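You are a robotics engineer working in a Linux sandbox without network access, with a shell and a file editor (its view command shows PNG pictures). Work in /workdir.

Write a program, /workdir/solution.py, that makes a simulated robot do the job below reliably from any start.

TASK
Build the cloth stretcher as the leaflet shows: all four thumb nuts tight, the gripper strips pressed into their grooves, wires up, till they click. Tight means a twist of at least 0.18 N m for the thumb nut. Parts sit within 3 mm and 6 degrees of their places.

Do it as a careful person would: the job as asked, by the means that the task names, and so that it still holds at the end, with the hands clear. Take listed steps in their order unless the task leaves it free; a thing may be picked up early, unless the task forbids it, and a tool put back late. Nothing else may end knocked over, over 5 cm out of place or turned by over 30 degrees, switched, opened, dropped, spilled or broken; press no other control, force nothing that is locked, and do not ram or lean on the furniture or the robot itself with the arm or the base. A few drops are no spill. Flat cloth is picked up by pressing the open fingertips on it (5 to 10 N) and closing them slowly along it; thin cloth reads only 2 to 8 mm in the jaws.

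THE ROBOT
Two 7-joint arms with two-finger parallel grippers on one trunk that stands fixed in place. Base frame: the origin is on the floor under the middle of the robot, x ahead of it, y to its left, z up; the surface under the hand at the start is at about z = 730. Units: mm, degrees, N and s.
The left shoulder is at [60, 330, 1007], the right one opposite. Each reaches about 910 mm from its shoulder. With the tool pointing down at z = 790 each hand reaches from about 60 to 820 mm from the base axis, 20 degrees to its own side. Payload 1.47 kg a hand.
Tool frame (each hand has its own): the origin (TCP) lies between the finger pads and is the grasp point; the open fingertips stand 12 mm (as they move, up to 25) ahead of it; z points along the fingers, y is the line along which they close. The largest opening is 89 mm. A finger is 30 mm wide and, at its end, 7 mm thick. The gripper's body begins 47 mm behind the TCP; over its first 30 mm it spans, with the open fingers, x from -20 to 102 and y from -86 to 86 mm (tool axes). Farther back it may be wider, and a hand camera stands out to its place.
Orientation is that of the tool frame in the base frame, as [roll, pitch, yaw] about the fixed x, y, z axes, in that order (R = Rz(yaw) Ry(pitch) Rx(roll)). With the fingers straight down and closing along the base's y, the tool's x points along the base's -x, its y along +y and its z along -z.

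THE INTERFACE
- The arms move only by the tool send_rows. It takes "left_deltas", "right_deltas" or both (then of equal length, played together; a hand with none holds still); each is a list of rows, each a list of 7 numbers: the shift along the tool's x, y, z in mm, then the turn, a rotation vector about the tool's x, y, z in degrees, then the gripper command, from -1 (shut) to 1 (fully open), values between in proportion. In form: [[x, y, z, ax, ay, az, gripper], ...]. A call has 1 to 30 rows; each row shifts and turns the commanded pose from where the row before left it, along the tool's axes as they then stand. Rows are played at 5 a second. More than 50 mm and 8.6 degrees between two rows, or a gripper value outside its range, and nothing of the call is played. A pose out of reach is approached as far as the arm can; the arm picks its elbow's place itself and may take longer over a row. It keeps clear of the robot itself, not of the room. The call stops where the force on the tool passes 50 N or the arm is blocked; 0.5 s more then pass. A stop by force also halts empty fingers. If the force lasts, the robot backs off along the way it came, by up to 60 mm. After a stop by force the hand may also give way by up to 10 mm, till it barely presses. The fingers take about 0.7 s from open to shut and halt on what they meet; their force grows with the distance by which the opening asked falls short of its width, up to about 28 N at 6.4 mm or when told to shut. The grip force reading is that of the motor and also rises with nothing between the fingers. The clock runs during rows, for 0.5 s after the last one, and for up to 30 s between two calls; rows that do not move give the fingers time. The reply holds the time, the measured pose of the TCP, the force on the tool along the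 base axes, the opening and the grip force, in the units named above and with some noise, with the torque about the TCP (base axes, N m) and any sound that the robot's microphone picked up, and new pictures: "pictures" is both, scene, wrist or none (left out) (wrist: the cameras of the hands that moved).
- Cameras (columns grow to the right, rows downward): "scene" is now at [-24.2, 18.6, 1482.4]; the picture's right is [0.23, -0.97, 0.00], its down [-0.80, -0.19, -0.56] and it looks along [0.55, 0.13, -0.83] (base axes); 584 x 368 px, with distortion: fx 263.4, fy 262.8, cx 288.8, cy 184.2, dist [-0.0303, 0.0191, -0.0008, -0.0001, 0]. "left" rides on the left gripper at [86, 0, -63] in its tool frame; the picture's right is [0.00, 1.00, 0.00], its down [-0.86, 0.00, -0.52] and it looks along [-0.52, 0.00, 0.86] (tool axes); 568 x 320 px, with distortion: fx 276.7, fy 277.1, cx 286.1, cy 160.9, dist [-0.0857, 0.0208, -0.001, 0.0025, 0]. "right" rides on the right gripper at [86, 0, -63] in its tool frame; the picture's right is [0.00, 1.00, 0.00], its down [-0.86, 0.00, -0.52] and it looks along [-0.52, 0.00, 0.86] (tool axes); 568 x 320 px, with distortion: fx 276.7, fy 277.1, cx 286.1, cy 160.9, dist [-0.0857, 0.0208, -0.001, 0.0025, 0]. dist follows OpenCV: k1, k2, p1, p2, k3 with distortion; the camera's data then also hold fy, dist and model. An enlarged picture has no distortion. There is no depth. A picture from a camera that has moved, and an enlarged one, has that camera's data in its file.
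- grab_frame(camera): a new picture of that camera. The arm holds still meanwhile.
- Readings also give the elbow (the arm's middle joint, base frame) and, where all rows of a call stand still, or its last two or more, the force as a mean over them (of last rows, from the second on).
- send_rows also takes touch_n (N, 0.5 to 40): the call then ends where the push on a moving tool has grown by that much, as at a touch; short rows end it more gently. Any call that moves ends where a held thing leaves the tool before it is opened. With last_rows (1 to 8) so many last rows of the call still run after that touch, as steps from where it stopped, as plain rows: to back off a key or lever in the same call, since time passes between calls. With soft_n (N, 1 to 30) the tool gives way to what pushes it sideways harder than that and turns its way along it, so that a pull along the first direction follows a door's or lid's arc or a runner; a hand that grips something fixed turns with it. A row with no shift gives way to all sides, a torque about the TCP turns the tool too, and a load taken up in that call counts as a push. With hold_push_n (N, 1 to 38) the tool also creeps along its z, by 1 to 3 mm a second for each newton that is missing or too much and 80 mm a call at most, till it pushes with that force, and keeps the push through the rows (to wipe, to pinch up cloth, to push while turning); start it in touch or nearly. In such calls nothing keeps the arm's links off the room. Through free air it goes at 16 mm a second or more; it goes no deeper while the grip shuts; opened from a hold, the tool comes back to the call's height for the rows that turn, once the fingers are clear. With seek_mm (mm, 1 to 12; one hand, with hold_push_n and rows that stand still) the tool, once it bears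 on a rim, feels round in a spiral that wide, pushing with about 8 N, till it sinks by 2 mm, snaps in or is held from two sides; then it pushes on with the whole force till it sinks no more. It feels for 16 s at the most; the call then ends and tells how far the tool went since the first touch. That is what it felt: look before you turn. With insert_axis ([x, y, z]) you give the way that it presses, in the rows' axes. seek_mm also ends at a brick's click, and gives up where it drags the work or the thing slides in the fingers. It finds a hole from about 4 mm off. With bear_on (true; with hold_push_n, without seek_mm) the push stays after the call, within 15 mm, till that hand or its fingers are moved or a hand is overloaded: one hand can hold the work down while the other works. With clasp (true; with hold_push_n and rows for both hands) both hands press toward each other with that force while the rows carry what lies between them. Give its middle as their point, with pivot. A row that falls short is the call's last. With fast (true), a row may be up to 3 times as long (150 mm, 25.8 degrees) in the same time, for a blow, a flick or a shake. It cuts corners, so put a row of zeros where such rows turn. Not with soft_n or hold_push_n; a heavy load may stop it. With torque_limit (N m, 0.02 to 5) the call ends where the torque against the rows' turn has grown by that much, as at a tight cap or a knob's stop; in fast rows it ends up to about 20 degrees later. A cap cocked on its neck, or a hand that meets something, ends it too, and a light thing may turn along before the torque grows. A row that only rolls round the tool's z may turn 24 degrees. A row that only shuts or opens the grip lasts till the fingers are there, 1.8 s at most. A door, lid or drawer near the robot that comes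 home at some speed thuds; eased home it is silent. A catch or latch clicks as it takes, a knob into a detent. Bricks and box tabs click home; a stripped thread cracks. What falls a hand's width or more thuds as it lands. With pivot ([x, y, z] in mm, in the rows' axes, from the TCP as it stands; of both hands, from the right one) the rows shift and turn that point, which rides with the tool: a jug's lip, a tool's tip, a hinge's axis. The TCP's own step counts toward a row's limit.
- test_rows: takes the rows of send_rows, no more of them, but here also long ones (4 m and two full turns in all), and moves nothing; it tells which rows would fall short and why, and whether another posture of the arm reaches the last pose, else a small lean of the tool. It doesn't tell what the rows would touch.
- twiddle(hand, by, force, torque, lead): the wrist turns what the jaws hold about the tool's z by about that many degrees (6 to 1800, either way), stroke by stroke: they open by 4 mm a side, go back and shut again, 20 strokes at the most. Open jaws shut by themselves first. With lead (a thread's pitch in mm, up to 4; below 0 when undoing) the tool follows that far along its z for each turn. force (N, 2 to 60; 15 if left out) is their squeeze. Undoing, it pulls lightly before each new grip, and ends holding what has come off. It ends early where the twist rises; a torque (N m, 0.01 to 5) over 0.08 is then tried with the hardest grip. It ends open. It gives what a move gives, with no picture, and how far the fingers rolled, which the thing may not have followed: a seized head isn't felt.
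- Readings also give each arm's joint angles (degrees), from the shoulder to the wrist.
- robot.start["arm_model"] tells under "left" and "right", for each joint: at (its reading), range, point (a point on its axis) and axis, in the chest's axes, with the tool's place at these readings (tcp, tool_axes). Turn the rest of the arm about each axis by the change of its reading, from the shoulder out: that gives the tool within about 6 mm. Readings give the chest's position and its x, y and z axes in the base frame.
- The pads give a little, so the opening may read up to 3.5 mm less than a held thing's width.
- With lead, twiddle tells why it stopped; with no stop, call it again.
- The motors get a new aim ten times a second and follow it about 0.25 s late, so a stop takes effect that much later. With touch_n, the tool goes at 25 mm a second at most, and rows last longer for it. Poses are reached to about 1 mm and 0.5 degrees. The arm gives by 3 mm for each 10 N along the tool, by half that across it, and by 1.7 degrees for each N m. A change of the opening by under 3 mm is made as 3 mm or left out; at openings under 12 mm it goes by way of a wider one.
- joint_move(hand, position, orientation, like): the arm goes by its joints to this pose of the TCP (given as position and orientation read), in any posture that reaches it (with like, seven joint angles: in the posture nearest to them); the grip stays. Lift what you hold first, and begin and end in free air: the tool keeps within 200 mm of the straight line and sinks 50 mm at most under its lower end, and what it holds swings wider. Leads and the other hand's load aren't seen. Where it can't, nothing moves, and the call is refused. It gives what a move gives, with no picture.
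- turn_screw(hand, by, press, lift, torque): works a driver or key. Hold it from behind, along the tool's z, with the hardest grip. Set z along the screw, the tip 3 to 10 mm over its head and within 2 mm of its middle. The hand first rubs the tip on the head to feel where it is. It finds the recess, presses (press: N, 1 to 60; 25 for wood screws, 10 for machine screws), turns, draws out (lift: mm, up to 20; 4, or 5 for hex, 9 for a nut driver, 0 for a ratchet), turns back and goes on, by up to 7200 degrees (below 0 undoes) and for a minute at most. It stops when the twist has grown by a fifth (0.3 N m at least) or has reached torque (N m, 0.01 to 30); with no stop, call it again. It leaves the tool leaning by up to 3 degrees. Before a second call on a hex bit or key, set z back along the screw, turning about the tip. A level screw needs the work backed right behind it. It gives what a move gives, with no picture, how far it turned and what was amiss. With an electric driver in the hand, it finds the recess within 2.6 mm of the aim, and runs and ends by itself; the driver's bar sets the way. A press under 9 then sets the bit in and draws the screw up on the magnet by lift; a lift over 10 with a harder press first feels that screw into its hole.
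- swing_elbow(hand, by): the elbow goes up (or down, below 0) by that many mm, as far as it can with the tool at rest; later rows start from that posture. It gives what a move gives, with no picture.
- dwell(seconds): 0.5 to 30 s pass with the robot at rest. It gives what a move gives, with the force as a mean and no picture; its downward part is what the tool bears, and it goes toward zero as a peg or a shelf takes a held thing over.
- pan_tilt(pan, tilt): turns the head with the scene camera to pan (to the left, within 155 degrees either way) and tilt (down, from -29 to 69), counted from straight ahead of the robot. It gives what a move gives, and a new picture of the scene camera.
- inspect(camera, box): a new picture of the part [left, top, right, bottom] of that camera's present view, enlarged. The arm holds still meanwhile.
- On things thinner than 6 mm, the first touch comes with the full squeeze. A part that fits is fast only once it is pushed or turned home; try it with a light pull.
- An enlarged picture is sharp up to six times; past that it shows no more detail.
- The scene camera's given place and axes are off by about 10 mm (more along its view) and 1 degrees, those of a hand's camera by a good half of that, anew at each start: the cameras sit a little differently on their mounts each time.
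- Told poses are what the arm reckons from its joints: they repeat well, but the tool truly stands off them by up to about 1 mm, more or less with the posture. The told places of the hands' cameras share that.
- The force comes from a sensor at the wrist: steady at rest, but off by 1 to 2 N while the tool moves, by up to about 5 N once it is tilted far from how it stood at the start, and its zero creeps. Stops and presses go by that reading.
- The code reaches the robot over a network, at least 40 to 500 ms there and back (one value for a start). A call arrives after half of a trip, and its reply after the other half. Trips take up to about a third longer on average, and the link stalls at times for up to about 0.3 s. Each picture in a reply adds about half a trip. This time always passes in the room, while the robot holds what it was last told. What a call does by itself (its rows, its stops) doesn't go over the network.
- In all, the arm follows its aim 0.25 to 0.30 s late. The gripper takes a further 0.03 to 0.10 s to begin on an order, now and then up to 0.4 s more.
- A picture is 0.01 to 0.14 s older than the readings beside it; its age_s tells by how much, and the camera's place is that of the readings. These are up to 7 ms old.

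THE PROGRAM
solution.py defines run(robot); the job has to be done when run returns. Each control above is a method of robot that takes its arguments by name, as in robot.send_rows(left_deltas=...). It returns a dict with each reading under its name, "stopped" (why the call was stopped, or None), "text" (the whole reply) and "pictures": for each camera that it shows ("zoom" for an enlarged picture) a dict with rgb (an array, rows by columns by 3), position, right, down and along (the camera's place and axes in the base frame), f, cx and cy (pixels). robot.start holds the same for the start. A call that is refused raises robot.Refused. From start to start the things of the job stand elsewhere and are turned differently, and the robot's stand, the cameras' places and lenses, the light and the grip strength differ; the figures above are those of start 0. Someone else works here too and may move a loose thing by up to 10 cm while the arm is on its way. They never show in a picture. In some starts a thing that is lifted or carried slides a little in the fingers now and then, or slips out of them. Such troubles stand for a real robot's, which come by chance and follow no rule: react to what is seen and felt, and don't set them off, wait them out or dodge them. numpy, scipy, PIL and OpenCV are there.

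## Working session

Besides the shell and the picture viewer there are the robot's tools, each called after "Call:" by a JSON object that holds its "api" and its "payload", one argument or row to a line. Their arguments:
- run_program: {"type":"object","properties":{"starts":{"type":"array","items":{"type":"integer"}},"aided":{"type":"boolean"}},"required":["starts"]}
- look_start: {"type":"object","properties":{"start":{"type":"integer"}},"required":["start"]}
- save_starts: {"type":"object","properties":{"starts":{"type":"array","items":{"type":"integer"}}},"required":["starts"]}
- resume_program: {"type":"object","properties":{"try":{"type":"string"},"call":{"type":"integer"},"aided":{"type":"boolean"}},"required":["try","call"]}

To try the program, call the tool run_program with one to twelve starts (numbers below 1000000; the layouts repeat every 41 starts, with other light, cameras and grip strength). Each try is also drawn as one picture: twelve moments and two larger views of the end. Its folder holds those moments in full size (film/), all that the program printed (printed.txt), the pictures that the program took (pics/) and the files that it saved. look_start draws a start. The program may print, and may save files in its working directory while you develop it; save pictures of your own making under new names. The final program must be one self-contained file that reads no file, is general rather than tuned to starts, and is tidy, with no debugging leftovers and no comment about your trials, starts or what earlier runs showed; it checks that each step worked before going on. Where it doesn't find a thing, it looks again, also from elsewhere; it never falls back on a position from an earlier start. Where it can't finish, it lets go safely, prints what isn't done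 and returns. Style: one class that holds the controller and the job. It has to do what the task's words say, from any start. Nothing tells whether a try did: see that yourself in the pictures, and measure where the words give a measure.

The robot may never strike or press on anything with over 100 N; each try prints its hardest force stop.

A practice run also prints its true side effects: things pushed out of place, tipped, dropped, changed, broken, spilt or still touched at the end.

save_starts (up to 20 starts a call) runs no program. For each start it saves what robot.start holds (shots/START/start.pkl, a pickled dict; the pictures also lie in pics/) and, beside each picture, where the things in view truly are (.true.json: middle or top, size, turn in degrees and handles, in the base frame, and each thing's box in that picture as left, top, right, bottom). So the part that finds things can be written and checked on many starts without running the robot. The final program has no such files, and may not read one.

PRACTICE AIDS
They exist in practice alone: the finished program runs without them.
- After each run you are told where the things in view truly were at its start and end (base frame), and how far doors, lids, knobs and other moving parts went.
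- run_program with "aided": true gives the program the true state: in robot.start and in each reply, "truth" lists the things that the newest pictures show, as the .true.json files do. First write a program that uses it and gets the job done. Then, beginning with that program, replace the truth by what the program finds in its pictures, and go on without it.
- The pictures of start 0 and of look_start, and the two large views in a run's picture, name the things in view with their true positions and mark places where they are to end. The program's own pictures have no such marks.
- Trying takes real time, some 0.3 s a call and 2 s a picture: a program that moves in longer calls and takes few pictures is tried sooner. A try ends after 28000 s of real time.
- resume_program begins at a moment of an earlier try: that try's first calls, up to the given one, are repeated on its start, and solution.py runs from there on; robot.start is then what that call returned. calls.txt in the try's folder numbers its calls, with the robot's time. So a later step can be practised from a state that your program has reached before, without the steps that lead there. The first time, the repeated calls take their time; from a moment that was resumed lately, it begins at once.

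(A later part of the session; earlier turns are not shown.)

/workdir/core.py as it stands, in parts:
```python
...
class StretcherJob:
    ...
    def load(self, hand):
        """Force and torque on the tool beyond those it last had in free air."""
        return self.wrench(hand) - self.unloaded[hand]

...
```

```bash
cd /workdir && python sm.py 024 | cut -c1-2600
```

```text
runs/024_start0 UNWIND left (-58.20 -28.90 50.20 128.10 23.00 72.90 161.20) UNWIND right (45.80 -14.40 -7.40 115.00 -1.80 79.20 -140.90)  | cheek: 7 0 .90z0.1  | cheek: UNWIND left (98.10 39.60 -141.70 134.20 23.70 79.50 -23.20) 12 13 13 12 12 13 3 0 .92z0.0  | brace: ASIDE brace PD 39 39 1 .92z0.1  | cross rail: -0 .97z-0.2  | cross rail: 0 .97z0.2  | side rail: 6 0 .96z0.3  | side rail: 5 -0 .95z-0.7  | nut: 6 .91z6.2 TIGHTEN .88z6.2 tw1080 <387 left hand out of reach, approached as far as the arm can: row 3 (row 3> <388 left hand out of reach, approached as far as the arm can: row 1 (row 1> UNWIND left (-37.60 88.10 107.30 81.80 -90.00 107.50 -175.20) <389 left hand out of reach, approached as far as the arm can: row 1 (row 1> .85z3.0 tw1080 <399 left hand out of reach, approached as far as the arm can: row 3 (row 3> UNWIND left (-38.10 86.20 104.90 81.80 -88.00 105.80 -175.40) <400 left hand out of reach, approached as far as the arm can: row 2 (row 2> .83z-0.1 tw10T .81z-0.3  | nut: UNWIND right (147.20 -54.70 -118.20 85.20 -62.50 70.90 -25.80) 5 .88z5.1 TIGHTEN .89z5.0 tw1050 .86z2.1 tw1060 .82z-0.8 tw124T .81z-0.7  | nut: 11 12 12 13 12 12 12 12 13 13 13 7 .86z6.8 TIGHTEN .88z6.5 tw1060 .89z3.3 tw1060 .87z0.5 tw54T .85z0.7  | nut: ASIDE nut PD <603 left hand out of reach, approached as far as the arm can: row 1 (row 1> 6 .93z5.7 TIGHTEN .81z5.9 tw1050 .47z2.9 !!the nut does not sit in its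 place!!  | nut: ASIDE nut !!the nut is no longer where it was!!  | nut: ASIDE nut !!the nut is no longer where it was!!  | nut: UNWIND left (117.60 32.20 -155.50 134.80 13.10 75.50 -12.70) !!no nut lies where one was seen!!  | nut: ASIDE nut !!the nut is no longer where it was!!  | nut: !!no nut lies where one was seen!!  | nut: !!no nut lies where one was seen!!  | nut: !!no nut lies where one was seen!!  | nut: UNWIND left (95.80 40.20 -140.20 133.70 24.60 80.50 -24.30) !!no nut lies where one was seen!!  | nut: ASIDE nut !!the nut is no longer where it was!!  | nut: UNWIND right (143.30 -13.30 -77.70 159.90 13.40 -6.60 -35.50) !!no nut lies where one was seen!!  | nut: !!no nut lies where one was seen!! END cpu 216.27 real 1187.95
runs/024_start1 UNWIND left (39.90 -13.50 -13.50 117.40 -3.40 75.60 -152.20) UNWIND right (78.70 -34.20 -45.20 120.80 -23.60 85.20 -139.00)  | cheek: -0 .95z-0.1  | cheek: 2 .95z-0.1  | brace: UNWIND left (152.90 -26.40 -114.40 111.90 -7.40 46.20 109.30) !!no brace lies where one was seen!!  | brace: ASIDE brace PD UNWIND right (140.50 45.70 -91.70 136.90 55.60 60.60 -78.10) 38 16 16 15 16 16 14 15 15 15 15 15 14 12 -0 .96z0.3  | cross rail: 1 .96z0.2  | cross rail: 0 .94z-0.1  | side rail: <331 right hand out of reach, approached as far as the arm can: row 11 (row> <332 right hand out of reach, approached as far as the arm can: row 1 (row > UNWIND right (57.70 30.80 23.10 89.30 -47.20 62.00 96.50) <336 right hand out of reach, approached as far as the arm can: row 15 (row> <337 right hand out of reach, approached as far as the arm can: row 1 (row > <338 right hand out of reach, approached as far as the arm can: row 1 (row > !!the right hand does not reach its goal!!  | side rail: 22 21 0 .92z0.2  | side rail: UNWIND right (-147.60 47.80 133.70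 133.00 -32.70 85.10 32.10) 20 0 .81z-0.3  | nut: 7 .65z6.7 TIGHTEN .69z6.8 tw1040 .72z3.6 tw1040 .66z0.9 tw105T .66z0.5  | nut: 6 .43z6.3 !!the nut does not sit in its place!!  | nut: 14 8 .79z7.5 TIGHTEN .85z7.4 tw1050 .80z4.2 tw1050 .76z1.2 tw82T .76z1.1  | nut: 21 20 21 20 20 20 20 20 20 20 20 21 20 20 21 20 20 21 20 20 20 20 20 20 20 !!the nut does not go into its place!! PD  | nut: 19 21 21 22 22 21 22 22 22 22 22 22 22 22 22 22 22 22 22 22 22 22 22 22 22 !!the nut does not go into its place!! PD  | nut: 22 21 22 22 22 21 20 20 21 21 21 21 21 21 21 21 21 21 21 21 21 21 21 21 21 !!the nut does not go into its place!! PD  | nut: !!the nut is no longer where it was!!  | nut: 4 .87z6.4 TIGHTEN .83z6.3 tw1050 .84z2.8 tw1060 .79z-0.3 tw84T .74z-0.4  | nut: !!no nut lies where one was seen!! <1128 left hand out of reach, approached as far as the arm can: row 1 (row 1>  | nut: !!no nut lies where one was seen!!  | nut: !!no nut lies where one was seen!!  | nut: <1217 left hand out of reach, approached as far as the arm can: row 20 (row > <1218 left hand out of reach, approached as far as the arm can: row 1 (row 1> UNWIND left (-66.40 -34.90 127.30 87.50 58.70 56.70 -67.20) <1222 left hand out of reach, approached as far as the arm can: row 20 (row > <1223 left hand out of reach, approached as far as the arm can: row 1 (row 1> <1224 left hand out of reach, approached as far as the arm can: row 1 (row 1> !!the left hand does not reach its goal!!  | nut: <1253 left hand out of reach, approached as far as the arm can: ro
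runs/024_start12 UNWIND left (-32.30 -15.90 -17.90 123.10 -5.00 72.10 132.10) UNWIND right (-12.20 8.00 -23.10 98.90 3.30 73.70 144.00)  | cheek: 0 .95z0.5  | cheek: 0 .94z-0.1  | brace: ASIDE brace PD <111 left hand out of reach, approached as far as the arm can: row 9 (row 9> <112 left hand out of reach, approached as far as the arm can: row 1 (row 1> UNWIND left (75.70 75.70 -112.30 109.50 -108.10 -94.70 175.30) <113 left hand out of reach, approached as far as the arm can: row 2 (row 2> !!joint_move was refused: it found no way there; nothing moved!! PD <116 left hand out of reach, approached as far as the arm can: row 1 (row 1> <117 left hand out of reach, approached as far as the arm can: row 1 (row 1> UNWIND left (75.70 73.50 -112.90 108.50 -109.90 -94.70 175.30) <118 left hand out of reach, approached as far as the arm can: row 2 (row 2> !!joint_move was refused: it found no way there; nothing moved!! PD <121 left hand out of reach, approached as far as the arm can: row 1 (row 1> <122 left hand out of reach, approached as far as the arm can: row 1 (row 1> UNWIND left (75.70 72.70 -113.90 108.10 -110.70 -95.40 175.30) <123 left hand out of reach, approached as far as the arm can: row 1 (row 1> !!joint_move was refused: it found no way there; nothing moved!! PD <126 left hand out of reach, approached as far as the arm can: row 1 (row 1> <127 left hand out of reach, approached as far as the arm can: row 1 (row 1> UNWIND left (76.30 71.10 -114.00 107.80 -111.90 -94.70 175.10) <128 left hand out of reach, approached as far as the arm can: row 1 (row 1> !!joint_move was refused: it found no way there; nothing moved!! PD <131 left hand out of reach, approached as far as the arm can: row 1 (row 1> <132 left hand out of reach, approached as far as the arm can: row 1 (row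 1> UNWIND left (76.10 70.60 -114.60 107.30 -112.50 -95.20 175.10) <133 left hand out of reach, approached as far as the arm can: row 1 (row 1> !!joint_move was refused: it found no way there; nothing moved!! PD <136 left hand out of reach, approached as far as the arm can: row 1 (row 1> <137 left hand out of reach, approached as far as the arm can: row 1 (row 1> UNWIND left (76.70 68.70 -114.90 106.70 -114.00 -94.60 175.60) <138 left hand out of reach, approached as far as the arm can: row 1 (row 1> !!joint_move was refused: it found no way there; nothing moved!! PD <141 left hand out of reach, approached as far as the arm can: row 1 (row 1> <142 left hand out of reach, approached as far as the arm can: row 1 (row 1> UNWIND left (76.80 68.30 -115.60 106.70 -114.30 -94.80 175.40) !!joint_m
runs/024_start2 UNWIND left (38.40 -19.70 -15.80 125.60 -5.50 73.50 -154.90) UNWIND right (83.30 -17.90 -50.60 118.50 -14.30 73.60 -141.70)  | cheek: 5 -0 .94z-0.1  | cheek: UNWIND left (99.50 38.80 -142.70 134.30 22.80 79.30 -22.10) 10 12 12 10 11 10 12 11 11 10 12 12 11 11 10 12 11 11 12 11 11 11 -0 .92z-0.1  | brace: ASIDE brace PD 9 0 .91z0.3  | cross rail: -0 .97z-0.0  | cross rail: -1 .93z-0.0  | side rail: -0 .89z0.2  | side rail: -1 .91z0.1  | nut: ASIDE nut PD UNWIND left (-148.10 47.40 133.50 133.10 -32.10 84.80 31.80) 5 .91z6.1 TIGHTEN .93z6.1 tw1080 <498 left hand out of reach, approached as far as the arm can: row 3 (row 3> <499 left hand out of reach, approached as far as the arm can: row 1 (row 1> UNWIND left (-36.90 88.70 108.00 81.70 -91.50 108.60 -175.20) <500 left hand out of reach, approached as far as the arm can: row 1 (row 1> .87z3.2 tw1080 <510 left hand out of reach, approached as far as the arm can: row 3 (row 3> UNWIND left (-38.90 84.70 103.20 83.20 -86.90 103.70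 -175.40) <511 left hand out of reach, approached as far as the arm can: row 1 (row 1> .85z0.2 tw11T .82z0.2  | nut: 10 6 .84z5.8 TIGHTEN .84z5.8 tw1090 <559 right hand out of reach, approached as far as the arm can: row 3 (row > UNWIND right (100.10 87.80 -106.50 100.00 85.40 106.10 175.40) <560 right hand out of reach, approached as far as the arm can: row 3 (row > .83z2.4 tw1060 .92z-0.2 tw55T .86z-0.2  | nut: ASIDE nut PD 6 .87z6.0 TIGHTEN .82z5.8 tw1050 .87z2.6 tw1050 .80z0.0 tw84T .88z-0.2  | nut: !!the nut has slid too far in the fingers!! PD  | nut: ASIDE nut PD 11 10 11 10 10 11 11 11 11 6 .88z6.2 TIGHTEN .90z6.4 tw1070 .81z3.1 tw1070 .75z-0.0 tw44T .80z-0.1  | strip: 3 .90z1.2 PRESS .89z1.6 P:snap [-4.6 2.9 21. .85z0.3  | strip: 6 4 2 .96z1.6 PRESS UNWIND right (-103.80 -40.20 142.70 77.30 24.30 70.30 -52.60) .95z1.5 P:snap [-3.6 -5.3 25.1 .88z0.9  | strip: 4 3 4 3 3 3 .00z1.2 PRESS .90z1.2 P:snap [-4.4 1.2 21.4 .95z0.7  | strip: 4 4 4 4 4 5 4 4 4 4 4 5 5 4 4 3 5 3 .97z1.7 PRESS .94z1.6 P:snap [-5. 1.4 23. .79z1.8 END cpu 182.22 real 1437.85
runs/024_start3 UNWIND left (61.30 -24.90 -22.90 120.20 -9.50 83.10 -138.50) UNWIND right (96.90 -36.30 -68.60 116.40 -34.00 80.50 -140.80) ASIDE strip PD ASIDE nut PD ASIDE nut  | cheek: 12 13 10 11 12 12 12 3 -0 .96z-0.1 ASIDE nut  | cheek: 13 13 12 11 12 12 12 9 11 13 12 12 12 12 12 10 11 12 13 12 0 .96z0.0  | brace: UNWIND left (174.70 -43.30 -131.10 75.90 -58.40 92.40 126.20) ASIDE brace PD UNWIND right (107.00 35.40 -147.70 134.40 18.50 77.30 -18.00) 1 .94z0.2 SLIDE [-60. -15.]  | cross rail: <414 stopped in row 5 (left hand): the held thing left the tool; the comman> !!the cross rail slipped out of the fingers!!  | cross rail: 0 .95z-0.0  | cross rail: -0 .96z-0.3  | side rail: 0 .93z0.1  | side rail: -0 .92z0.0  | nut: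 6 .81z6.4 TIGHTEN .89z6.4 tw1050 .89z3.4 tw1060 .80z0.3 tw85T .81z0.2  | nut: 6 .82z6.2 TIGHTEN .89z6.3 tw1070 .83z2.9 tw1070 .79z-0.1 tw43T .81z-0.2  | nut: ASIDE nut !!there is no way to take the nut to its place!!  | nut: ASIDE nut PD 6 .93z6.1 TIGHTEN .88z6.1 tw1070 .81z3.0 tw1070 .77z-0.1 tw37T .82z-0.1  | nut: ASIDE nut PD 12 12 12 11 11 12 11 13 10 11 6 .89z6.0 TIGHTEN .87z6.0 tw1070 .82z3.1 tw1070 .85z-0.1 tw36T .81z-0.0  | strip: 3 .88z1.4 PRESS .76z1.8 P:snap [-4.2 -1.9 20.9 .82z0.5  | strip: 4 5 3 .98z1.4 PRESS .97z1.2 P:snap [-5.1 -4. 26.1 .96z0.8  | strip: 1 .00z1.2 PRESS .85z1.9 P:snap [-5.3 1.9 22.2 .94z1.0  | strip: 4 2 .98z1.1 PRESS .98z1.3 P:snap [-3.6 2.3 22.9 .94z0.5 SLIDE [55.6 10.9] END cpu 156.65 real 1374.78
runs/024_start4 UNWIND left (38.90 -15.00 -14.40 126.00 -3.90 68.60 -153.60) UNWIND right (82.50 -24.00 -49.60 120.00 -18.60 76.80 -140.10)  | cheek: 11 1 .94z-0.0  | cheek: UNWIND left (97.70 39.40 -141.60 134.10 23.60 79.70 -23.30) 11 -0 .97z-0.2  | brace: ASIDE brace PD 43 42 44 45 27 24 18 20 21 22 1 .96z0.2  | cross rail: 1 .92z0.1  | cross rail: 0 .98z0.3  | side rail: 0 .93z0.4  | side rail: 0 .92z0.2  | nut: 7 .82z6.8 TIGHTEN .80z6.8 tw1090 <385 left hand out of reach, approached as far as the arm can: row 3 (row 3> UNWIND left (-12.20 86.50 105.50 96.90 -84.90 104.20 -175.40) <386 left hand out of reach, approached as far as the arm can: row 2 (row 2> UNWIND left (16.40 25.40 31.80 101.70 -15.60 57.50 10.40) .80z3.1 tw1050T .80z0.3  | nut: 11 11 6 .88z6.7 TIGHTEN .85z6.7 tw1070 .83z3.6 tw1070 .81z0.7 tw43T .83z0.6  | nut: 6 .82z6.4 TIGHTEN .85z6.3 tw1070 .86z3.0 tw1070 .82z0.2 tw33T .79z0.4  | nut: ASIDE nut PD 6 .82z6.4 TIGHTEN .83z6.5 tw1080 .81z3.4 tw1080 <560 left hand out of reach, approached as far as the arm can: row 3 (row 3>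 <561 left hand out of reach, approached as far as the arm can: row 1 (row 1> UNWIND left (-24.50 86.50 105.50 74.80 -90.50 105.80 -175.10) <562 left hand out of reach, approached as far as the arm can: row 1 (row 1> .75z0.5 tw40T .77z0.3  | strip: 7 7 8 7 7 6 8 7 6 8 8 7 7 7 7 8 7 7 8 8 7 7 6 7 8 !!the strip does not go into its place!! PD  | strip: 2 .99z1.6 PRESS .00z2.1 P:snap [-5.1 -2.7 21.9 .94z1.5  | strip: 8 6 7 6 7 7 6 8 6 6 8 7 6 7 6 8 7 6 6 7 8 8 3 .75z1.9 PRESS .78z1.9 P:snap [-3.9 -3.6 22.8 .82z1.5  | strip: 1 .00z1.4 PRESS .99z2.1 P:snap [-5.9 2.9 24.2 .96z1.2  | strip: 6 5 3 .83z-0.4 PRESS .82z-0.2 P:snap [-3.7 2. 22.7 .86z0.8 END cpu 157.29 real 1529.42
runs/024_start7 UNWIND left (75.70 -23.20 -51.60 121.50 -18.70 74.20 -148.30) UNWIND right (83.30 -18.30 -51.00 120.10 -14.80 72.30 -141.60)  | cheek: 2 6 -0 .93z-0.1  | cheek: 12 12 1 .94z0.1  | brace: ASIDE brace PD 1 .94z0.1  | cross rail: 0 .98z-0.0  | cross rail: 0 .94z0.1  | side rail: <246 right hand out of reach, approached as far as the arm can: row 10 (row> <247 right hand out of reach, approached as far as the arm can: row 1 (row > UNWIND right (57.20 44.40 32.40 69.90 -33.70 61.90 -58.70) <248 right hand out of reach, approached as far as the arm can: row 1 (row > <251 right hand out of reach, approached as far as the arm can: row 18 (row> <252 right hand out of reach, approached as far as the arm can: row 1 (row > <253 right hand out of reach, approached as far as the arm can: row 1 (row > !!the right hand does not reach its goal!!  | side rail: !!no free way for the arm!!  | side rail: 0 .95z0.3  | side rail: !!no free way for the arm!!  | side rail: !!no free way for the arm!!  | side rail: !!no free way for the arm!!  | side rail: !!no free way for the arm!!  | side rail: !!no free way for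 the arm!!  | side rail: !!no free way for the arm!!  | side rail: !!no free way for the arm!!  | side rail: !!no free way for the arm!!  | side rail: !!no free way for the arm!!  | side rail: !!no free way for the arm!! END cpu 129.58 real 450.92
runs/024_start8 UNWIND left (61.50 -26.30 -23.30 121.00 -10.20 83.60 -138.50) UNWIND right (84.40 -44.30 -57.60 126.60 -36.60 82.90 -138.80)  | cheek: 7 0 .90z0.2  | cheek: 0 .96z0.1  | brace: ASIDE brace PD UNWIND left (152.10 -53.40 -90.20 139.70 -63.90 62.80 15.30) 1 .84z0.5  | cross rail: 0 .95z0.3  | cross rail: -0 .92z-0.2  | side rail: 22 14 11 11 6 0 .96z0.4  | side rail: -0 .94z0.2  | nut: 11 12 12 12 13 13 7 .93z6.6 TIGHTEN .88z6.9 tw1100 <378 right hand out of reach, approached as far as the arm can: row 2 (row > UNWIND right (-91.80 -97.10 66.80 110.40 88.40 113.30 175.40) .86z3.6 tw1050 .82z0.6 tw43T .82z0.5  | nut: 6 .90z6.3 TIGHTEN .90z6.2 tw1050 .92z3.2 tw1050 .88z0.4 tw83T .89z-0.0  | nut: 11 11 11 10 11 12 11 12 12 13 12 12 12 11 11 12 11 11 11 11 12 12 12 13 12 !!the nut does not go into its place!! PD  | nut: 11 11 11 12 12 12 11 12 13 13 13 12 13 12 12 12 13 13 12 12 12 11 13 12 12 !!the nut does not go into its place!! PD  | nut: 11 11 12 11 12 12 12 12 12 13 12 13 13 12 11 12 12 12 12 13 12 13 13 12 12 !!the nut does not go into its place!! PD  | nut: ASIDE nut PD 6 .91z6.0 TIGHTEN .89z6.0 tw1090 <971 left hand out of reach, approached as far as the arm can: row 3 (row 3> UNWIND left (0.40 98.50 114.50 109.40 -90.50 116.30 -175.30) .90z2.6 tw1090 <983 left hand out of reach, approached as far as the arm can: row 3 (row 3> UNWIND left (-1.50 93.90 110.90 109.30 -87.00 111.60 -175.10) UNWIND left (21.40 16.00 41.70 116.00 -13.90 52.80 10.00) .94z-0.3 tw10T .92z-0.1  | nut: 10 11 10 11 6 .86z6.1 TIGHTEN .89z6.2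 tw1070 .86z2.9 tw1070 .77z0.1 tw48T .83z0.0  | strip: 3 .88z1.5 PRESS .95z1.5 P:snap [-4.6 -4.1 22.6 .94z1.2  | strip: 5 5 4 7 5 5 7 5 4 4 5 5 7 5 5 5 5 4 7 4 7 4 4 4 7 !!the strip does not go into its place!! PD !!no strip lies where one was seen!!  | strip: 5 6 6 7 7 6 7 7 8 5 6 6 6 7 7 5 5 6 5 6 4 7 7 5 5 !!the strip does not go into its place!! PD  | strip: !!no strip lies where one was seen!!  | strip: 6 6 6 5 6 6 5 6 5 5 6 5 5 5 6 6 5 5 5 5 5 5 5 5 7 !!the strip does not go into its place!! PD  | strip: 4 1 .87z1.3 PRESS .90z1.4 P:snap [-2.9 4.6 24.4 .95z0.6  | strip: ASIDE strip !!there is no way to take the strip to its place!!  | strip: 5 4 2 .97z1.4 PRESS .84z1.2 P:snap [-3.2 -4.3 22.5 .87z1.2  | strip: !!no strip lies where one was seen!!  | strip: ASIDE strip !!the strip is no longer where it was!!  | strip: !!no strip lies where one was seen!!  | strip: ASIDE strip !!the fingers did not close well on the strip!!  | strip: ASIDE strip !!the fingers met something beside the strip!!  | strip: ASIDE strip ROLL !!the fi
```

```bash
cd /workdir && grep -n -E "^(36[0-9]|37[0-9]|38[0-9]|39[0-9]|40[0-9]) " runs/024_start0/joints.txt | cut -c1-200; grep -E "^(36[0-9]|37[0-9]|38[0-9]|39[0-9]|40[0-9]) " runs/024_start0/log.txt | cut -c1-520; python -c "
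import pickle
s=pickle.load(open('shots/0/start.pkl','rb'))
for h in ('left','right'): print(h, s['arm_model'][h])"
```

```text
62:361 right [ 36.9 -51.4 -48.4 132.3 -35.5  87.9  35.2] 1217.1 [ 330.    -32.   1020.47    0.      0.      0.  ]
63:362 left [ 32.4  40.6  24.2  87.4 -18.9  56.   76.8] 1198.0 [620.57 -50.9  820.55   0.     0.    65.9 ]
64:369 left [ -9.   34.5  23.1  85.  -14.1  64.5   8.2] 1221.0 [611.14  -8.47 887.54  -0.06   0.94   0.07]
65:380 left [ -8.8  33.1  22.5  87.4 -13.7  62.5   8.2] 1226.2 [608.83  -8.55 886.09   0.     0.    -0.  ]
66:392 left [-4.1 32.  16.1 87.6 -9.4 61.8  5.5] 1229.1 [608.99  -8.53 886.28   0.     0.    -0.  ]
67:403 left [-4.1 31.7 16.1 88.2 -9.5 61.3  5.8] 1230.1 [608.53  -8.54 886.59   0.     0.    -0.  ]
360 t415 identify {kind=nut pose=[ 451.41 -151.67  738.3    -0.      0.     -0.46] tint=0.88} {share=0.94 count=146} tilt 0.00
360 t415 take nut {hand=left grasp={tool=[  -0.     -0.     27.25 -178.36  -24.21   -0.  ] cost=0.00} opening=40.00 cost=0.75}
368 t430 feel {share=0.91 count=97} moved [-1.97 0.09 0.48 -0.04 0.98 0.04]
368 t430 taken w 25.30
371 t435 sight {share=0.92 count=156} part [ 2.11 0.28 -1.82 0.1 0.49 0.16] base [-0.86 -0.72 0.09] ends [[ 3.16 1.15 25.28] [ 3.16 0.94 25.5 ]] tilt -0.28 -0.17 sh 0.98 0.94 0.92 0.82 0.98 1.00 0.86 0.87
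373 t440  > send_rows {'touch_n': 3.5} stopped in row 9 (left hand): the force on the tool changed by as much as was asked; the commanded pose now lies on the row's line, as far along as the tool got
373 t440 insert 0 6.08 [[-0.48 0.79 6.01] [-0.48 0.81 6.15]] [[-0.1 0.73] [-0.1 0.74]] [ 0.1 -0.1 -0.1 0.06 0.01 0. ]
375 t440 sight {share=0.93 count=159} part [-0.36 0.05 0.37 0.01 0.81 -0. ] base [-0.4 0.02 0.02] ends [[-0.58 0.74 6.09] [-0.58 0.75 6.63]] tilt -0.40 -0.24 sh 0.97 0.95 0.86 0.64 0.97 0.00 0.86 0.26
379 t444 sight {share=0.91 count=192} part [ 0.27 -0.42 -0.37 0.08 0.16 0. ] base [ 0.02 -0.18 -0.01] ends [[-0.16 0.46 5.76] [-0.16 0.47 6.22]] tilt -0.06 -0.52 sh 1.00 0.97 0.87 0.69 0.99 0.69 0.93 0.81 0.91
379 t444 confirm {share=0.91 count=192} [[-0.16 0.46 5.76] [-0.16 0.47 6.22]]
379 t444 TIGHTEN
382 t445 sight {share=0.88 count=181} part [-0.12 0.02 0. -0.03 0.16 -0. ] base [ 0.09 0.07 -0. ] ends [[-0.28 0.42 5.79] [-0.28 0.44 6.19]] tilt -0.15 -0.32 sh 0.98 1.00 0.89 0.74 0.98 1.00 0.88 0.79 0.87
382 t445 confirm {share=0.88 count=181} [[-0.28 0.42 5.79] [-0.28 0.44 6.19]]
385 t512  > twiddle {'hand': 'left', 'by': 1200, 'force': 15, 'torque': 0.3, 'lead': 1.0} fingers rolled: 1080.0 | strokes: 7
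387 t515  > send_rows {'fast': True} left hand out of reach, approached as far as the arm can: row 3 (row 3: joint 7 at its end (1 is at the shoulder); short by 0.0 mm and 19.0 degrees)
388 t516  > send_rows {'fast': True} left hand out of reach, approached as far as the arm can: row 1 (row 1: joint 7 at its end (1 is at the shoulder); short by 0.0 mm and 9.0 degrees)
388 t516 UNWIND left (-37.60 88.10 107.30 81.80 -90.00 107.50 -175.20)
389 t516  > send_rows {} left hand out of reach, approached as far as the arm can: row 1 (row 1: joint 7 at its end (1 is at the shoulder); short by 9.0 mm and 0.0 degrees)
394 t524 sight {share=0.85 count=185} part [-0.45 0.15 0.05 -0.08 0.08 -0. ] base [-0.18 0.45 0.11] ends [[-0.47 -0.04 3.05] [-0.47 -0.04 3.04]] tilt 0.21 -0.12 sh 1.00 0.81 0.89 0.71 0.97 1.00 0.87 0.82 0.84
394 t524 confirm {share=0.85 count=185} [[-0.47 -0.04 3.05] [-0.47 -0.04 3.04]]
397 t590  > twiddle {'hand': 'left', 'by': 1200, 'force': 15, 'torque': 0.3, 'lead': 1.0} fingers rolled: 1080.0 | strokes: 7
399 t593  > send_rows {'fast': True} left hand out of reach, approached as far as the arm can: row 3 (row 3: joint 7 at its end (1 is at the shoulder); short by 1.0 mm and 19.0 degrees)
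399 t593 UNWIND left (-38.10 86.20 104.90 81.80 -88.00 105.80 -175.40)
400 t594  > send_rows {} left hand out of reach, approached as far as the arm can: row 2 (row 2: joint 7 at its end (1 is at the shoulder); short by 35.0 mm and 0.0 degrees)
405 t602 sight {share=0.83 count=149} part [-0.34 0.02 -0.2 -0.04 0.1 0. ] base [ 0.03 -0.1 -0.05] ends [[-0.32 -0.12 -0.14] [-0.32 -0.12 -0.17]] tilt 0.15 -0.13 sh 1.00 0.95 0.89 0.72 0.95 1.00 0.86 0.88 0.83
405 t602 confirm {share=0.83 count=149} [[-0.32 -0.12 -0.14] [-0.32 -0.12 -0.17]]
408 t618  > twiddle {'hand': 'left', 'by': 1200, 'force': 15, 'torque': 0.3, 'lead': 1.0} fingers rolled: 10.0 | strokes: 2 | stopped: the twist at the wrist rose to the torque asked for
left {'at': [-58.18, -28.92, 50.15, 128.12, 22.96, 72.86, 161.2], 'range': [[-175.0, 175.0], [-116.0, 118.0], [-175.0, 175.0], [-3.0, 181.0], [-175.0, 175.0], [-95.0, 178.0], [-175.0, 175.0]], 'point': [[60.0, 330.0, 0.0], [60.0, 330.0, 0.0], [-14.7, 209.6, 256.5], [35.1, 213.4, 272.7], [374.2, 298.0, 239.4], [374.2, 298.0, 239.4], [446.0, 322.5, 142.2]], 'axis': [[0.0, 0.0, -1.0], [-0.8497, 0.5272, 0.0], [0.255, 0.4109, -0.8753], [-0.1902, 0.9088, 0.3713], [-0.9033, -0.3101, 0.2965], [-0.3252, 0.9457, -0.0014], [0.0014, 0.002, 1.0]], 'slides': [False, False, False, False, False, False, False], 'tcp': [445.8, 322.2, -7.6], 'tool_axes': [[-1.0, -0.0031, 0.0014], [-0.0031, 1.0, -0.002], [-0.0014, -0.002, -1.0]]}
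right {'at': [45.84, -14.38, -7.43, 115.01, -1.84, 79.24, -140.89], 'range': [[-175.0, 175.0], [-116.0, 118.0], [-175.0, 175.0], [-3.0, 181.0], [-175.0, 175.0], [-95.0, 178.0], [-175.0, 175.0]], 'point': [[60.0, -330.0, 0.0], [60.0, -330.0, 0.0], [9.3, -382.2, 283.8], [49.3, -350.8, 296.7], [323.7, -131.9, 309.0], [323.7, -131.9, 309.0], [382.7, -84.1, 212.0]], 'axis': [[0.0, 0.0, 1.0], [-0.7174, 0.6967, 0.0], [-0.173, -0.1782, 0.9687], [-0.6241, 0.7807, 0.0321], [0.7637, 0.6181, -0.1864], [-0.6291, 0.7774, 0.0006], [-0.0002, 0.0007, -1.0]], 'slides': [False, False, False, False, False, False, False], 'tcp': [382.7, -84.0, 62.2], 'tool_axes': [[-1.0, 0.0022, 0.0002], [0.0022, 1.0, 0.0007], [-0.0002, 0.0007, -1.0]]}
```

```bash
cd /workdir && for s in 0 1 2 3 4 8; do echo == $s; for n in $(grep twiddle runs/024_start$s/log.txt | cut -d' ' -f1); do awk -v n=$n '$1<n{l=$0} END{print n, l}' runs/024_start$s/joints.txt | tr -s ' ' | cut -c1-140; done; done; cat ol.py
```

```text
== 0
385 380 left [ -8.8 33.1 22.5 87.4 -13.7 62.5 8.2] 1226.2 [608.83 -8.55 886.09 0. 0. -0. ]
397 392 left [-4.1 32. 16.1 87.6 -9.4 61.8 5.5] 1229.1 [608.99 -8.53 886.28 0. 0. -0. ]
408 403 left [-4.1 31.7 16.1 88.2 -9.5 61.3 5.8] 1230.1 [608.53 -8.54 886.59 0. 0. -0. ]
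444 439 right [ 12.2 22.7 34.2 105.2 -14.9 56.9 10.1] 1259.9 [545.95 42.52 887.29 0. 0. 0. ]
451 446 right [ 25.7 19.7 18.7 106.3 -7.6 55. 5.2] 1266.0 [545.57 42.49 887.08 0. 0. -0. ]
458 453 right [ 27.9 19.7 16. 106.1 -6.4 55.3 4.1] 1265.9 [545.23 42.42 886.68 0. 0. -0. ]
560 554 right [49.4 53.7 11.4 50.5 -9.7 76.7 3.6] 1138.9 [692.86 54.62 886.54 0. 0. 0. ]
568 562 right [49.1 53.9 11.8 50.3 -9.7 76.7 3.8] 1137.8 [693.44 54.63 886.29 0. 0. 0. ]
576 570 right [49. 54.1 11.9 50. -9.8 76.8 3.3] 1137.0 [693.56 54.63 886.19 0. 0. -0. ]
629 624 left [-124.2 -58.8 121.1 62.7 47.9 80.9 -20.2] 1136.2 [668.83 -25.75 887.69 0. 0. -0. ]
== 1
468 462 left [-71.2 -45.5 112.8 96.1 44.3 69.7 -27.3] 1197.8 [572.24 -58.01 883.34 0. 0. -0. ]
476 470 left [-67.8 -52. 105.4 95.9 52.1 74.1 -31.3] 1176.0 [572.11 -58.09 883.2 0. 0. 0. ]
484 478 left [-68.4 -52.7 105.4 94.8 52.4 75. -30.8] 1174.1 [574.22 -58.22 882.89 0. 0. -0. ]
556 551 left [ 30.7 -3.1 13. 135.1 0.9 47.8 -0.6] 1301.9 [419.97 -43.8 884.62 0. 0. 0. ]
563 558 left [ 19.9 -3.4 23.6 135.1 2. 47.8 -1.9] 1302.0 [419.81 -43.83 884.52 0. 0. -0. ]
570 565 left [ 17.6 -3.5 26. 135.2 2.2 47.7 -1.7] 1301.9 [419.58 -43.79 884.56 0. 0. -0. ]
1087 1082 right [-14.7 20.1 36.7 109.4 -14.6 55.3 10.1] 1268.1 [530.62 18.66 886.23 0. 0. 0. ]
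1094 1089 right [ 8.4 16.8 11.3 109.8 -4.3 53.9 3. ] 1273.0 [530.63 18.66 886.25 0. 0. 0. ]
1101 1096 right [ 12.5 16.6 6.7 109.6 -2.2 54.1 1.6] 1273.2 [530.31 18.65 886.46 0. 0. 0. ]
== 2
496 491 left [ 8.3 30.8 0.6 88.3 -0.4 60.9 0.1] 1231.9 [608.55 -8.69 886.11 0. 0. 0. ]
508 503 left [-3.9 31.7 16. 88.3 -9.7 61.1 5.8] 1230.1 [608.6 -8.63 886.26 0. 0. -0. ]
519 514 left [-4. 31.6 16.2 88.4 -9.3 61.2 5.7] 1230.0 [608.88 -8.66 885.86 0. 0. 0. ]
557 552 right [ 52.3 19.1 -10.6 106.7 4.5 54.4 -3. ] 1267.0 [544.45 42.76 885.56 0. 0. -0. ]
568 563 right [ 14.3 21.9 32.1 106.1 -13.9 55.8 9.5] 1262.0 [544.56 42.79 885.77 0. 0. -0. ]
575 570 right [ 25.9 19.8 18.5 106.5 -7.6 55. 5.4] 1266.0 [544.24 42.66 885.75 0. 0. -0. ]
625 620 left [-39.3 -7.5 51.6 136.5 8.1 48.6 -6.2] 1302.1 [410.34 -12.92 884.96 0. 0. -0. ]
632 627 left [ -3.3 -4.7 16.1 136.3 1.9 48.6 -1.4] 1303.1 [410.5 -12.91 885.61 0. 0. -0. ]
639 634 left [ 2.4 -4.9 10.3 136.5 1.3 48.4 -1.1] 1303.0 [410.92 -12.86 885.8 0. 0. -0. ]
765 760 left [30.4 45.1 -7.3 65.2 5.2 69.9 -2.3] 1176.9 [668.87 -25.91 885.72 0. 0. -0. ]
772 767 left [24. 45.3 3.3 64.6 -2.5 70.3 1.4] 1176.1 [668.74 -25.93 885.53 0. 0. -0. ]
779 774 left [23.1 44.9 4.7 65.4 -3.4 69.8 1.7] 1178.1 [668.84 -26. 885.68 0. 0. 0. ]
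== 3
575 570 right [ -2.9 16.9 35.6 113.2 -11.9 53.6 8.6] 1275.1 [516.07 30.25 885.94 0. 0. 0. ]
582 577 right [ 16.1 14.1 15.1 114. -4.5 52.2 3.2] 1279.1 [515.77 30.24 885.98 0. 0. 0. ]
589 584 right [ 19.1 13.9 11.7 113.7 -3.3 52.7 2.2] 1279.0 [515.3 30.2 885.89 0. 0. 0. ]
621 616 right [37.6 38.5 11.9 76.5 -7.9 66.2 4.5] 1204.1 [639.82 45.9 887.06 0. 0. 0. ]
628 623 right [36.3 38.2 13.7 77.3 -9.4 65.4 5.4] 1206.1 [640.03 45.9 887.15 0. 0. 0. ]
635 630 right [36. 38.2 14.1 77.4 -9.5 65.5 5.4] 1206.1 [639.71 45.88 887.01 0. 0. -0. ]
701 696 left [11. 48.3 11.5 59.9 -9.1 73. 3.8] 1164.0 [676.36 -17.4 886.86 0. 0. -0. ]
708 703 left [15.2 47.3 3.8 60.9 -2.7 71.9 1. ] 1167.0 [676.42 -17.4 886.66 0. 0. 0. ]
715 710 left [15.8 47.2 2.8 61.1 -2. 71.7 1. ] 1168.1 [676.31 -17.42 887.11 0. 0. -0. ]
817 812 right [ 27.8 55.5 -13.1 47.5 10.8 78. -4.1] 1130.7 [696.62 21.99 886.31 0. 0. -0. ]
824 819 right [20.7 54.8 3.1 48. -2.6 77.1 0.8] 1133.0 [696.97 22.06 886.25 0. 0. 0. ]
831 826 right [19.8 55.6 5.3 46.7 -4.6 78. 1.8] 1129.7 [697.35 22.12 886.16 0. 0. 0. ]
== 4
383 378 left [ 10.4 27.2 39.2 101.4 -19.6 58.6 13. ] 1249.1 [561.3 -44. 886.17 0. 0. -0. ]
398 393 left [ 16.4 25.4 31.9 101.6 -15.7 57.5 10.7] 1253.1 [560.98 -43.97 885.84 0. 0. -0. ]
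441 436 right [18.3 43.3 9.3 68.3 -6.8 68.9 3.4] 1184.9 [661.69 24.15 885.99 0. 0. -0. ]
448 443 right [19.3 43.4 7.7 68.2 -5.7 68.9 2.6] 1184.1 [661.65 24.15 885.95 0. 0. 0. ]
455 450 right [19.4 43.1 7.5 68.7 -5.3 68.2 2.5] 1185.0 [661.95 24.12 885.75 0. 0. -0. ]
487 482 right [ 36. 34. 17.5 84.8 -10.9 62.7 6.1] 1222.0 [618.89 49.28 886.85 0. 0. 0. ]
494 489 right [ 37. 34.1 16.3 84.5 -10.2 62.8 6.1] 1221.9 [619.08 49.27 886.8 0. 0. 0. ]
501 496 right [ 37.3 33.9 15.9 84.8 -10.2 62.7 5.9] 1221.9 [619.16 49.26 886.66 0. 0. 0. ]
551 546 left [ -3.7 40. 30.4 78.8 -20.7 66.8 11.5] 1201.9 [633.09 -17.55 886.37 0. 0. -0. ]
558 553 left [11.6 36.8 8.4 79.1 -5.9 64.9 3.4] 1211.1 [632.99 -17.57 885.99 0. 0. -0. ]
570 565 left [ 4. 37.5 18.7 79.5 -12.3 65. 6.9] 1209.1 [633.01 -17.53 886.22 0. 0. -0. ]
== 8
376 371 right [-92.9 -26.3 112.9 115.4 28.7 57.5 -20.4] 1261.0 [501.49 26.19 885.43 0. 0. -0. ]
387 382 right [ 0.7 12.7 26.9 117.2 -7.5 51.9 5.4] 1283.0 [501.48 26.17 885.61 0. 0. 0. ]
394 389 right [ 14.7 11.6 12.4 117.2 -3.6 51.3 2.7] 1284.2 [502.34 26.32 885.15 0. 0. -0. ]
430 424 right [ 42.2 9.8 17.6 119.5 -3.7 51.3 2.6] 1286.9 [489.02 59.19 885.75 0. 0. 0. ]
438 432 right [ 35.9 9.8 24.1 120.1 -5. 50.8 3.5] 1286.9 [488.49 59.14 885.39 0. 0. 0. ]
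446 440 right [ 35.5 9.7 24.5 120.3 -5.4 50.9 4. ] 1288.0 [487.6 59.11 885.68 0. 0. -0. ]
969 963 left [ 31.5 14. 30.5 115.6 -9. 52.7 6.8] 1280.1 [506.14 -60.17 886.2 0. 0. 0. ]
981 975 left [ 20.7 15.2 41.8 116.5 -12.9 52.6 9.4] 1280.1 [503.59 -60.06 886.34 0. 0. -0. ]
997 991 left [ 18.8 16. 44.1 115.8 -13.6 53.2 9.9] 1278.0 [505.81 -60.28 886.07 0. 0. -0. ]
1051 1046 right [36.3 32.8 8.8 85.7 -5.5 61.9 3.4] 1225.0 [615.79 43.06 885.78 0. 0. 0. ]
1058 1053 right [32.8 32.8 13.3 86.3 -7.9 61.6 4.8] 1226.1 [615.48 43.06 885.75 0. 0. -0. ]
1065 1060 right [32.7 33.2 13.6 85.6 -8.6 62.2 4.9] 1224.0 [615.76 43.04 885.75 0. 0. 0. ]
"""offline helpers for st/*.pkl"""
import sys,glob,pickle
sys.path.insert(0,'/workdir')
from devjob import *
class R: Refused=Exception
def load(f):
    d=f.rsplit('/st/',1)[0]
    st,V,_=pickle.load(open(f,'rb'))
    fs=sorted(glob.glob(d+'/st/*stock.pkl'))
    r=R();r.start=pickle.load(open(fs[0],'rb'))[2] if fs else pickle.load(open('/workdir/shots/0/start.pkl','rb'))
    j=StretcherJob(r);vars(j).update(st);j.note=lambda*a:print(*[fmt(x) for x in a])
    for p in j.parts+[j.mat]: p.shape=SHAPES[p.kind]
    for x in j.fixtures:
        if x.boxes.shape==LEAFLET.shape and np.allclose(x.boxes,LEAFLET): x.boxes=LEAFLET
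    return j,V
def crop(j,v,parts,point,half=14,size=420):
    cam=j.camera_of(v);c=project(v.picture,apply(inverse(cam),point[None]))[0]
    sc=v.picture['f']/apply(inverse(cam),point)[2];k=size/(2*half*sc)
    M=np.array([[k,0,size/2-k*c[0]],[0,k,size/2-k*c[1]]])
    im=cv2.warpAffine(np.ascontiguousarray(v.picture['rgb'][...,::-1]),M,(size,size),flags=cv2.INTER_CUBIC)
    im=(255*(im/255.)**.7).astype(np.uint8)
    for p in parts:
        P,_,cam=j.visible(v,p,j.bystanders(parts))
        for u in project(v.picture,apply(inverse(cam),P)):
            u=M@np.r_[u,1];cv2.circle(im,tuple(int(a) for a in u*16),24,(0,0,255) if p.carrier in HANDS else(0,255,0),-1,cv2.LINE_AA,4)
    return im
def sheet(ims,cols,out):
    while len(ims)%cols: ims.append(0*ims[0])
    cv2.imwrite(out,np.vstack([np.hstack(ims[i:i+cols]) for i in range(0,len(ims),cols)]))
def settool(j,h,T):
    j.reading[h+'_position']=T[:3,3].tolist();j.reading[h+'_orientation']=Rotation.from_matrix(T[:3,:3]).as_euler('xyz',degrees=True).tolist()
```

```bash
cd /workdir && ls runs/024_start0; sed -n 384,388p runs/024_start0/calls.txt | cut -c1-400; ls runs/024_start0/film; grep -l twiddle runs/0[12]*/log.txt | head -20; grep -h -A3 twiddle runs/01[789]*/log.txt runs/02[0-3]*/log.txt 2>/dev/null | cut -c1-250 | head -40
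```

```text
calls.txt
film
film.png
joints.txt
log.txt
ov
pics
printed.txt
res.txt
solution.py
st
384 449.0 s send_rows
385 511.7 s twiddle
386 513.1 s send_rows
387 514.7 s send_rows
388 515.7 s send_rows
00_0s.png
01_70s.png
02_118s.png
03_243s.png
04_512s.png
05_982s.png
06_1226s.png
07_1336s.png
08_1434s.png
09_1508s.png
10_1541s.png
11_1617s.png
runs/018_start0/log.txt
runs/019_start0/log.txt
runs/020_start0/log.txt
runs/024_start0/log.txt
runs/024_start1/log.txt
runs/024_start2/log.txt
runs/024_start3/log.txt
runs/024_start4/log.txt
runs/024_start8/log.txt
450 t551  > twiddle {'hand': 'left', 'by': 360, 'force': 15, 'torque': 0.25, 'lead': 1} fingers rolled: 360.0 | strokes: 4
450 t551 tw [-0.   -0.18  4.07  0.13 -0.36 -0.2 ] [-0.2 0.2 0. -0.04 -0.03 0. ] 37.10 {'stopped': None, 'time_s': 550.6, 'fingers rolled': 360.0, 'strokes': 4}
452 t579  > twiddle {'hand': 'left', 'by': 360, 'force': 15, 'torque': 0.25, 'lead': 1} fingers rolled: 360.0 | strokes: 4
452 t579 tw [-0.63  1.37  3.08  0.55  0.05 -0.3 ] [-0.2 0. 0.1 -0.02 -0.03 0. ] 35.80 {'stopped': None, 'time_s': 578.9, 'fingers rolled': 360.0, 'strokes': 4}
--
446 t578  > twiddle {'hand': 'left', 'by': 1800, 'force': 15, 'torque': 0.3, 'lead': 1} fingers rolled: 1050.0 | strokes: 7
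446 t578 tw [   0.43    0.63    3.42   -1.53   -0.94 -150.13] [-0.1 -0.1 0.2 0.02 -0.04 0. ] 37.10 {'stopped': None, 'time_s': 577.9, 'fingers rolled': 1050.0, 'strokes': 7}
446 t578 time_s: 577.9 left_position: [663.0, 240.9, 864.2] left_orientation: [-179.4, -0.1, -158.6] left_ft_force: [-0.2, -0.2, 0.2] left_mean force: [-0.4, -0.2, 0.12] left_torque: [0.05, -0.03, 0.0] left_grip_width: 37.1 left_gripper_force: 0.1 le
447 t579 shut [   0.42    0.68    3.52   -1.53   -0.81 -150.03] [ 0. -0.2 0.2 0.03 -0.03 0.01] 24.00 None
--
446 t580  > twiddle {'hand': 'left', 'by': 1800, 'force': 15, 'torque': 0.3, 'lead': 1} fingers rolled: 1050.0 | strokes: 7
446 t580 tw [  -1.82    0.54    3.15   -1.79    0.36 -150.66] [ 0. -0.2 -0.2 0.02 -0.01 -0.01] 37.10 {'stopped': None, 'time_s': 579.9, 'fingers rolled': 1050.0, 'strokes': 7}
447 t641  > twiddle {'hand': 'left', 'by': 1800, 'force': 15, 'torque': 0.3, 'lead': 1} fingers rolled: 930.0 | strokes: 6
447 t641 tw [ -1.22   1.56   0.45   1.63  -1.27 179.23] [ 0. -0.2 0.2 0. -0.01 -0.01] 36.50 {'stopped': None, 'time_s': 641.2, 'fingers rolled': 930.0, 'strokes': 6}
448 t675  > twiddle {'hand': 'left', 'by': 1800, 'force': 15, 'torque': 0.3, 'lead': 1} fingers rolled: 220.0 | strokes: 4 | stopped: the twist at the wrist rose to the torque asked for
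448 t675 tw [ 1.47  0.2   0.53  0.25 -0.56 11.23] [ 0. -0.2 0.1 0.01 -0.01 0. ] 37.10 {'stopped': 'the twist at the wrist rose to the torque asked for', 'time_s': 675.2, 'fingers rolled': 220.0, 'strokes': 4}
448 t675 .1, -29.3, -0.7, 135.5, -0.2, 73.5, 0.0] right_elbow: [-24.1, -280.0, 1288.0] chest position: [0.0, -0.1, 1007.0] chest axes: [[1.0, 0.0, 0.0], [0.0, 1.0, 0.0], [0.0, 0.0, 1.0]] head pan, tilt: [-0.1, 52.0] fingers rolled: 220.0 strokes: 4 s
449 t676 shut [ 1.47  0.2   0.53  0.25 -0.56 11.23] [-0.3 -0.2 0.3 0.01 0. -0.01] 24.00 None
```

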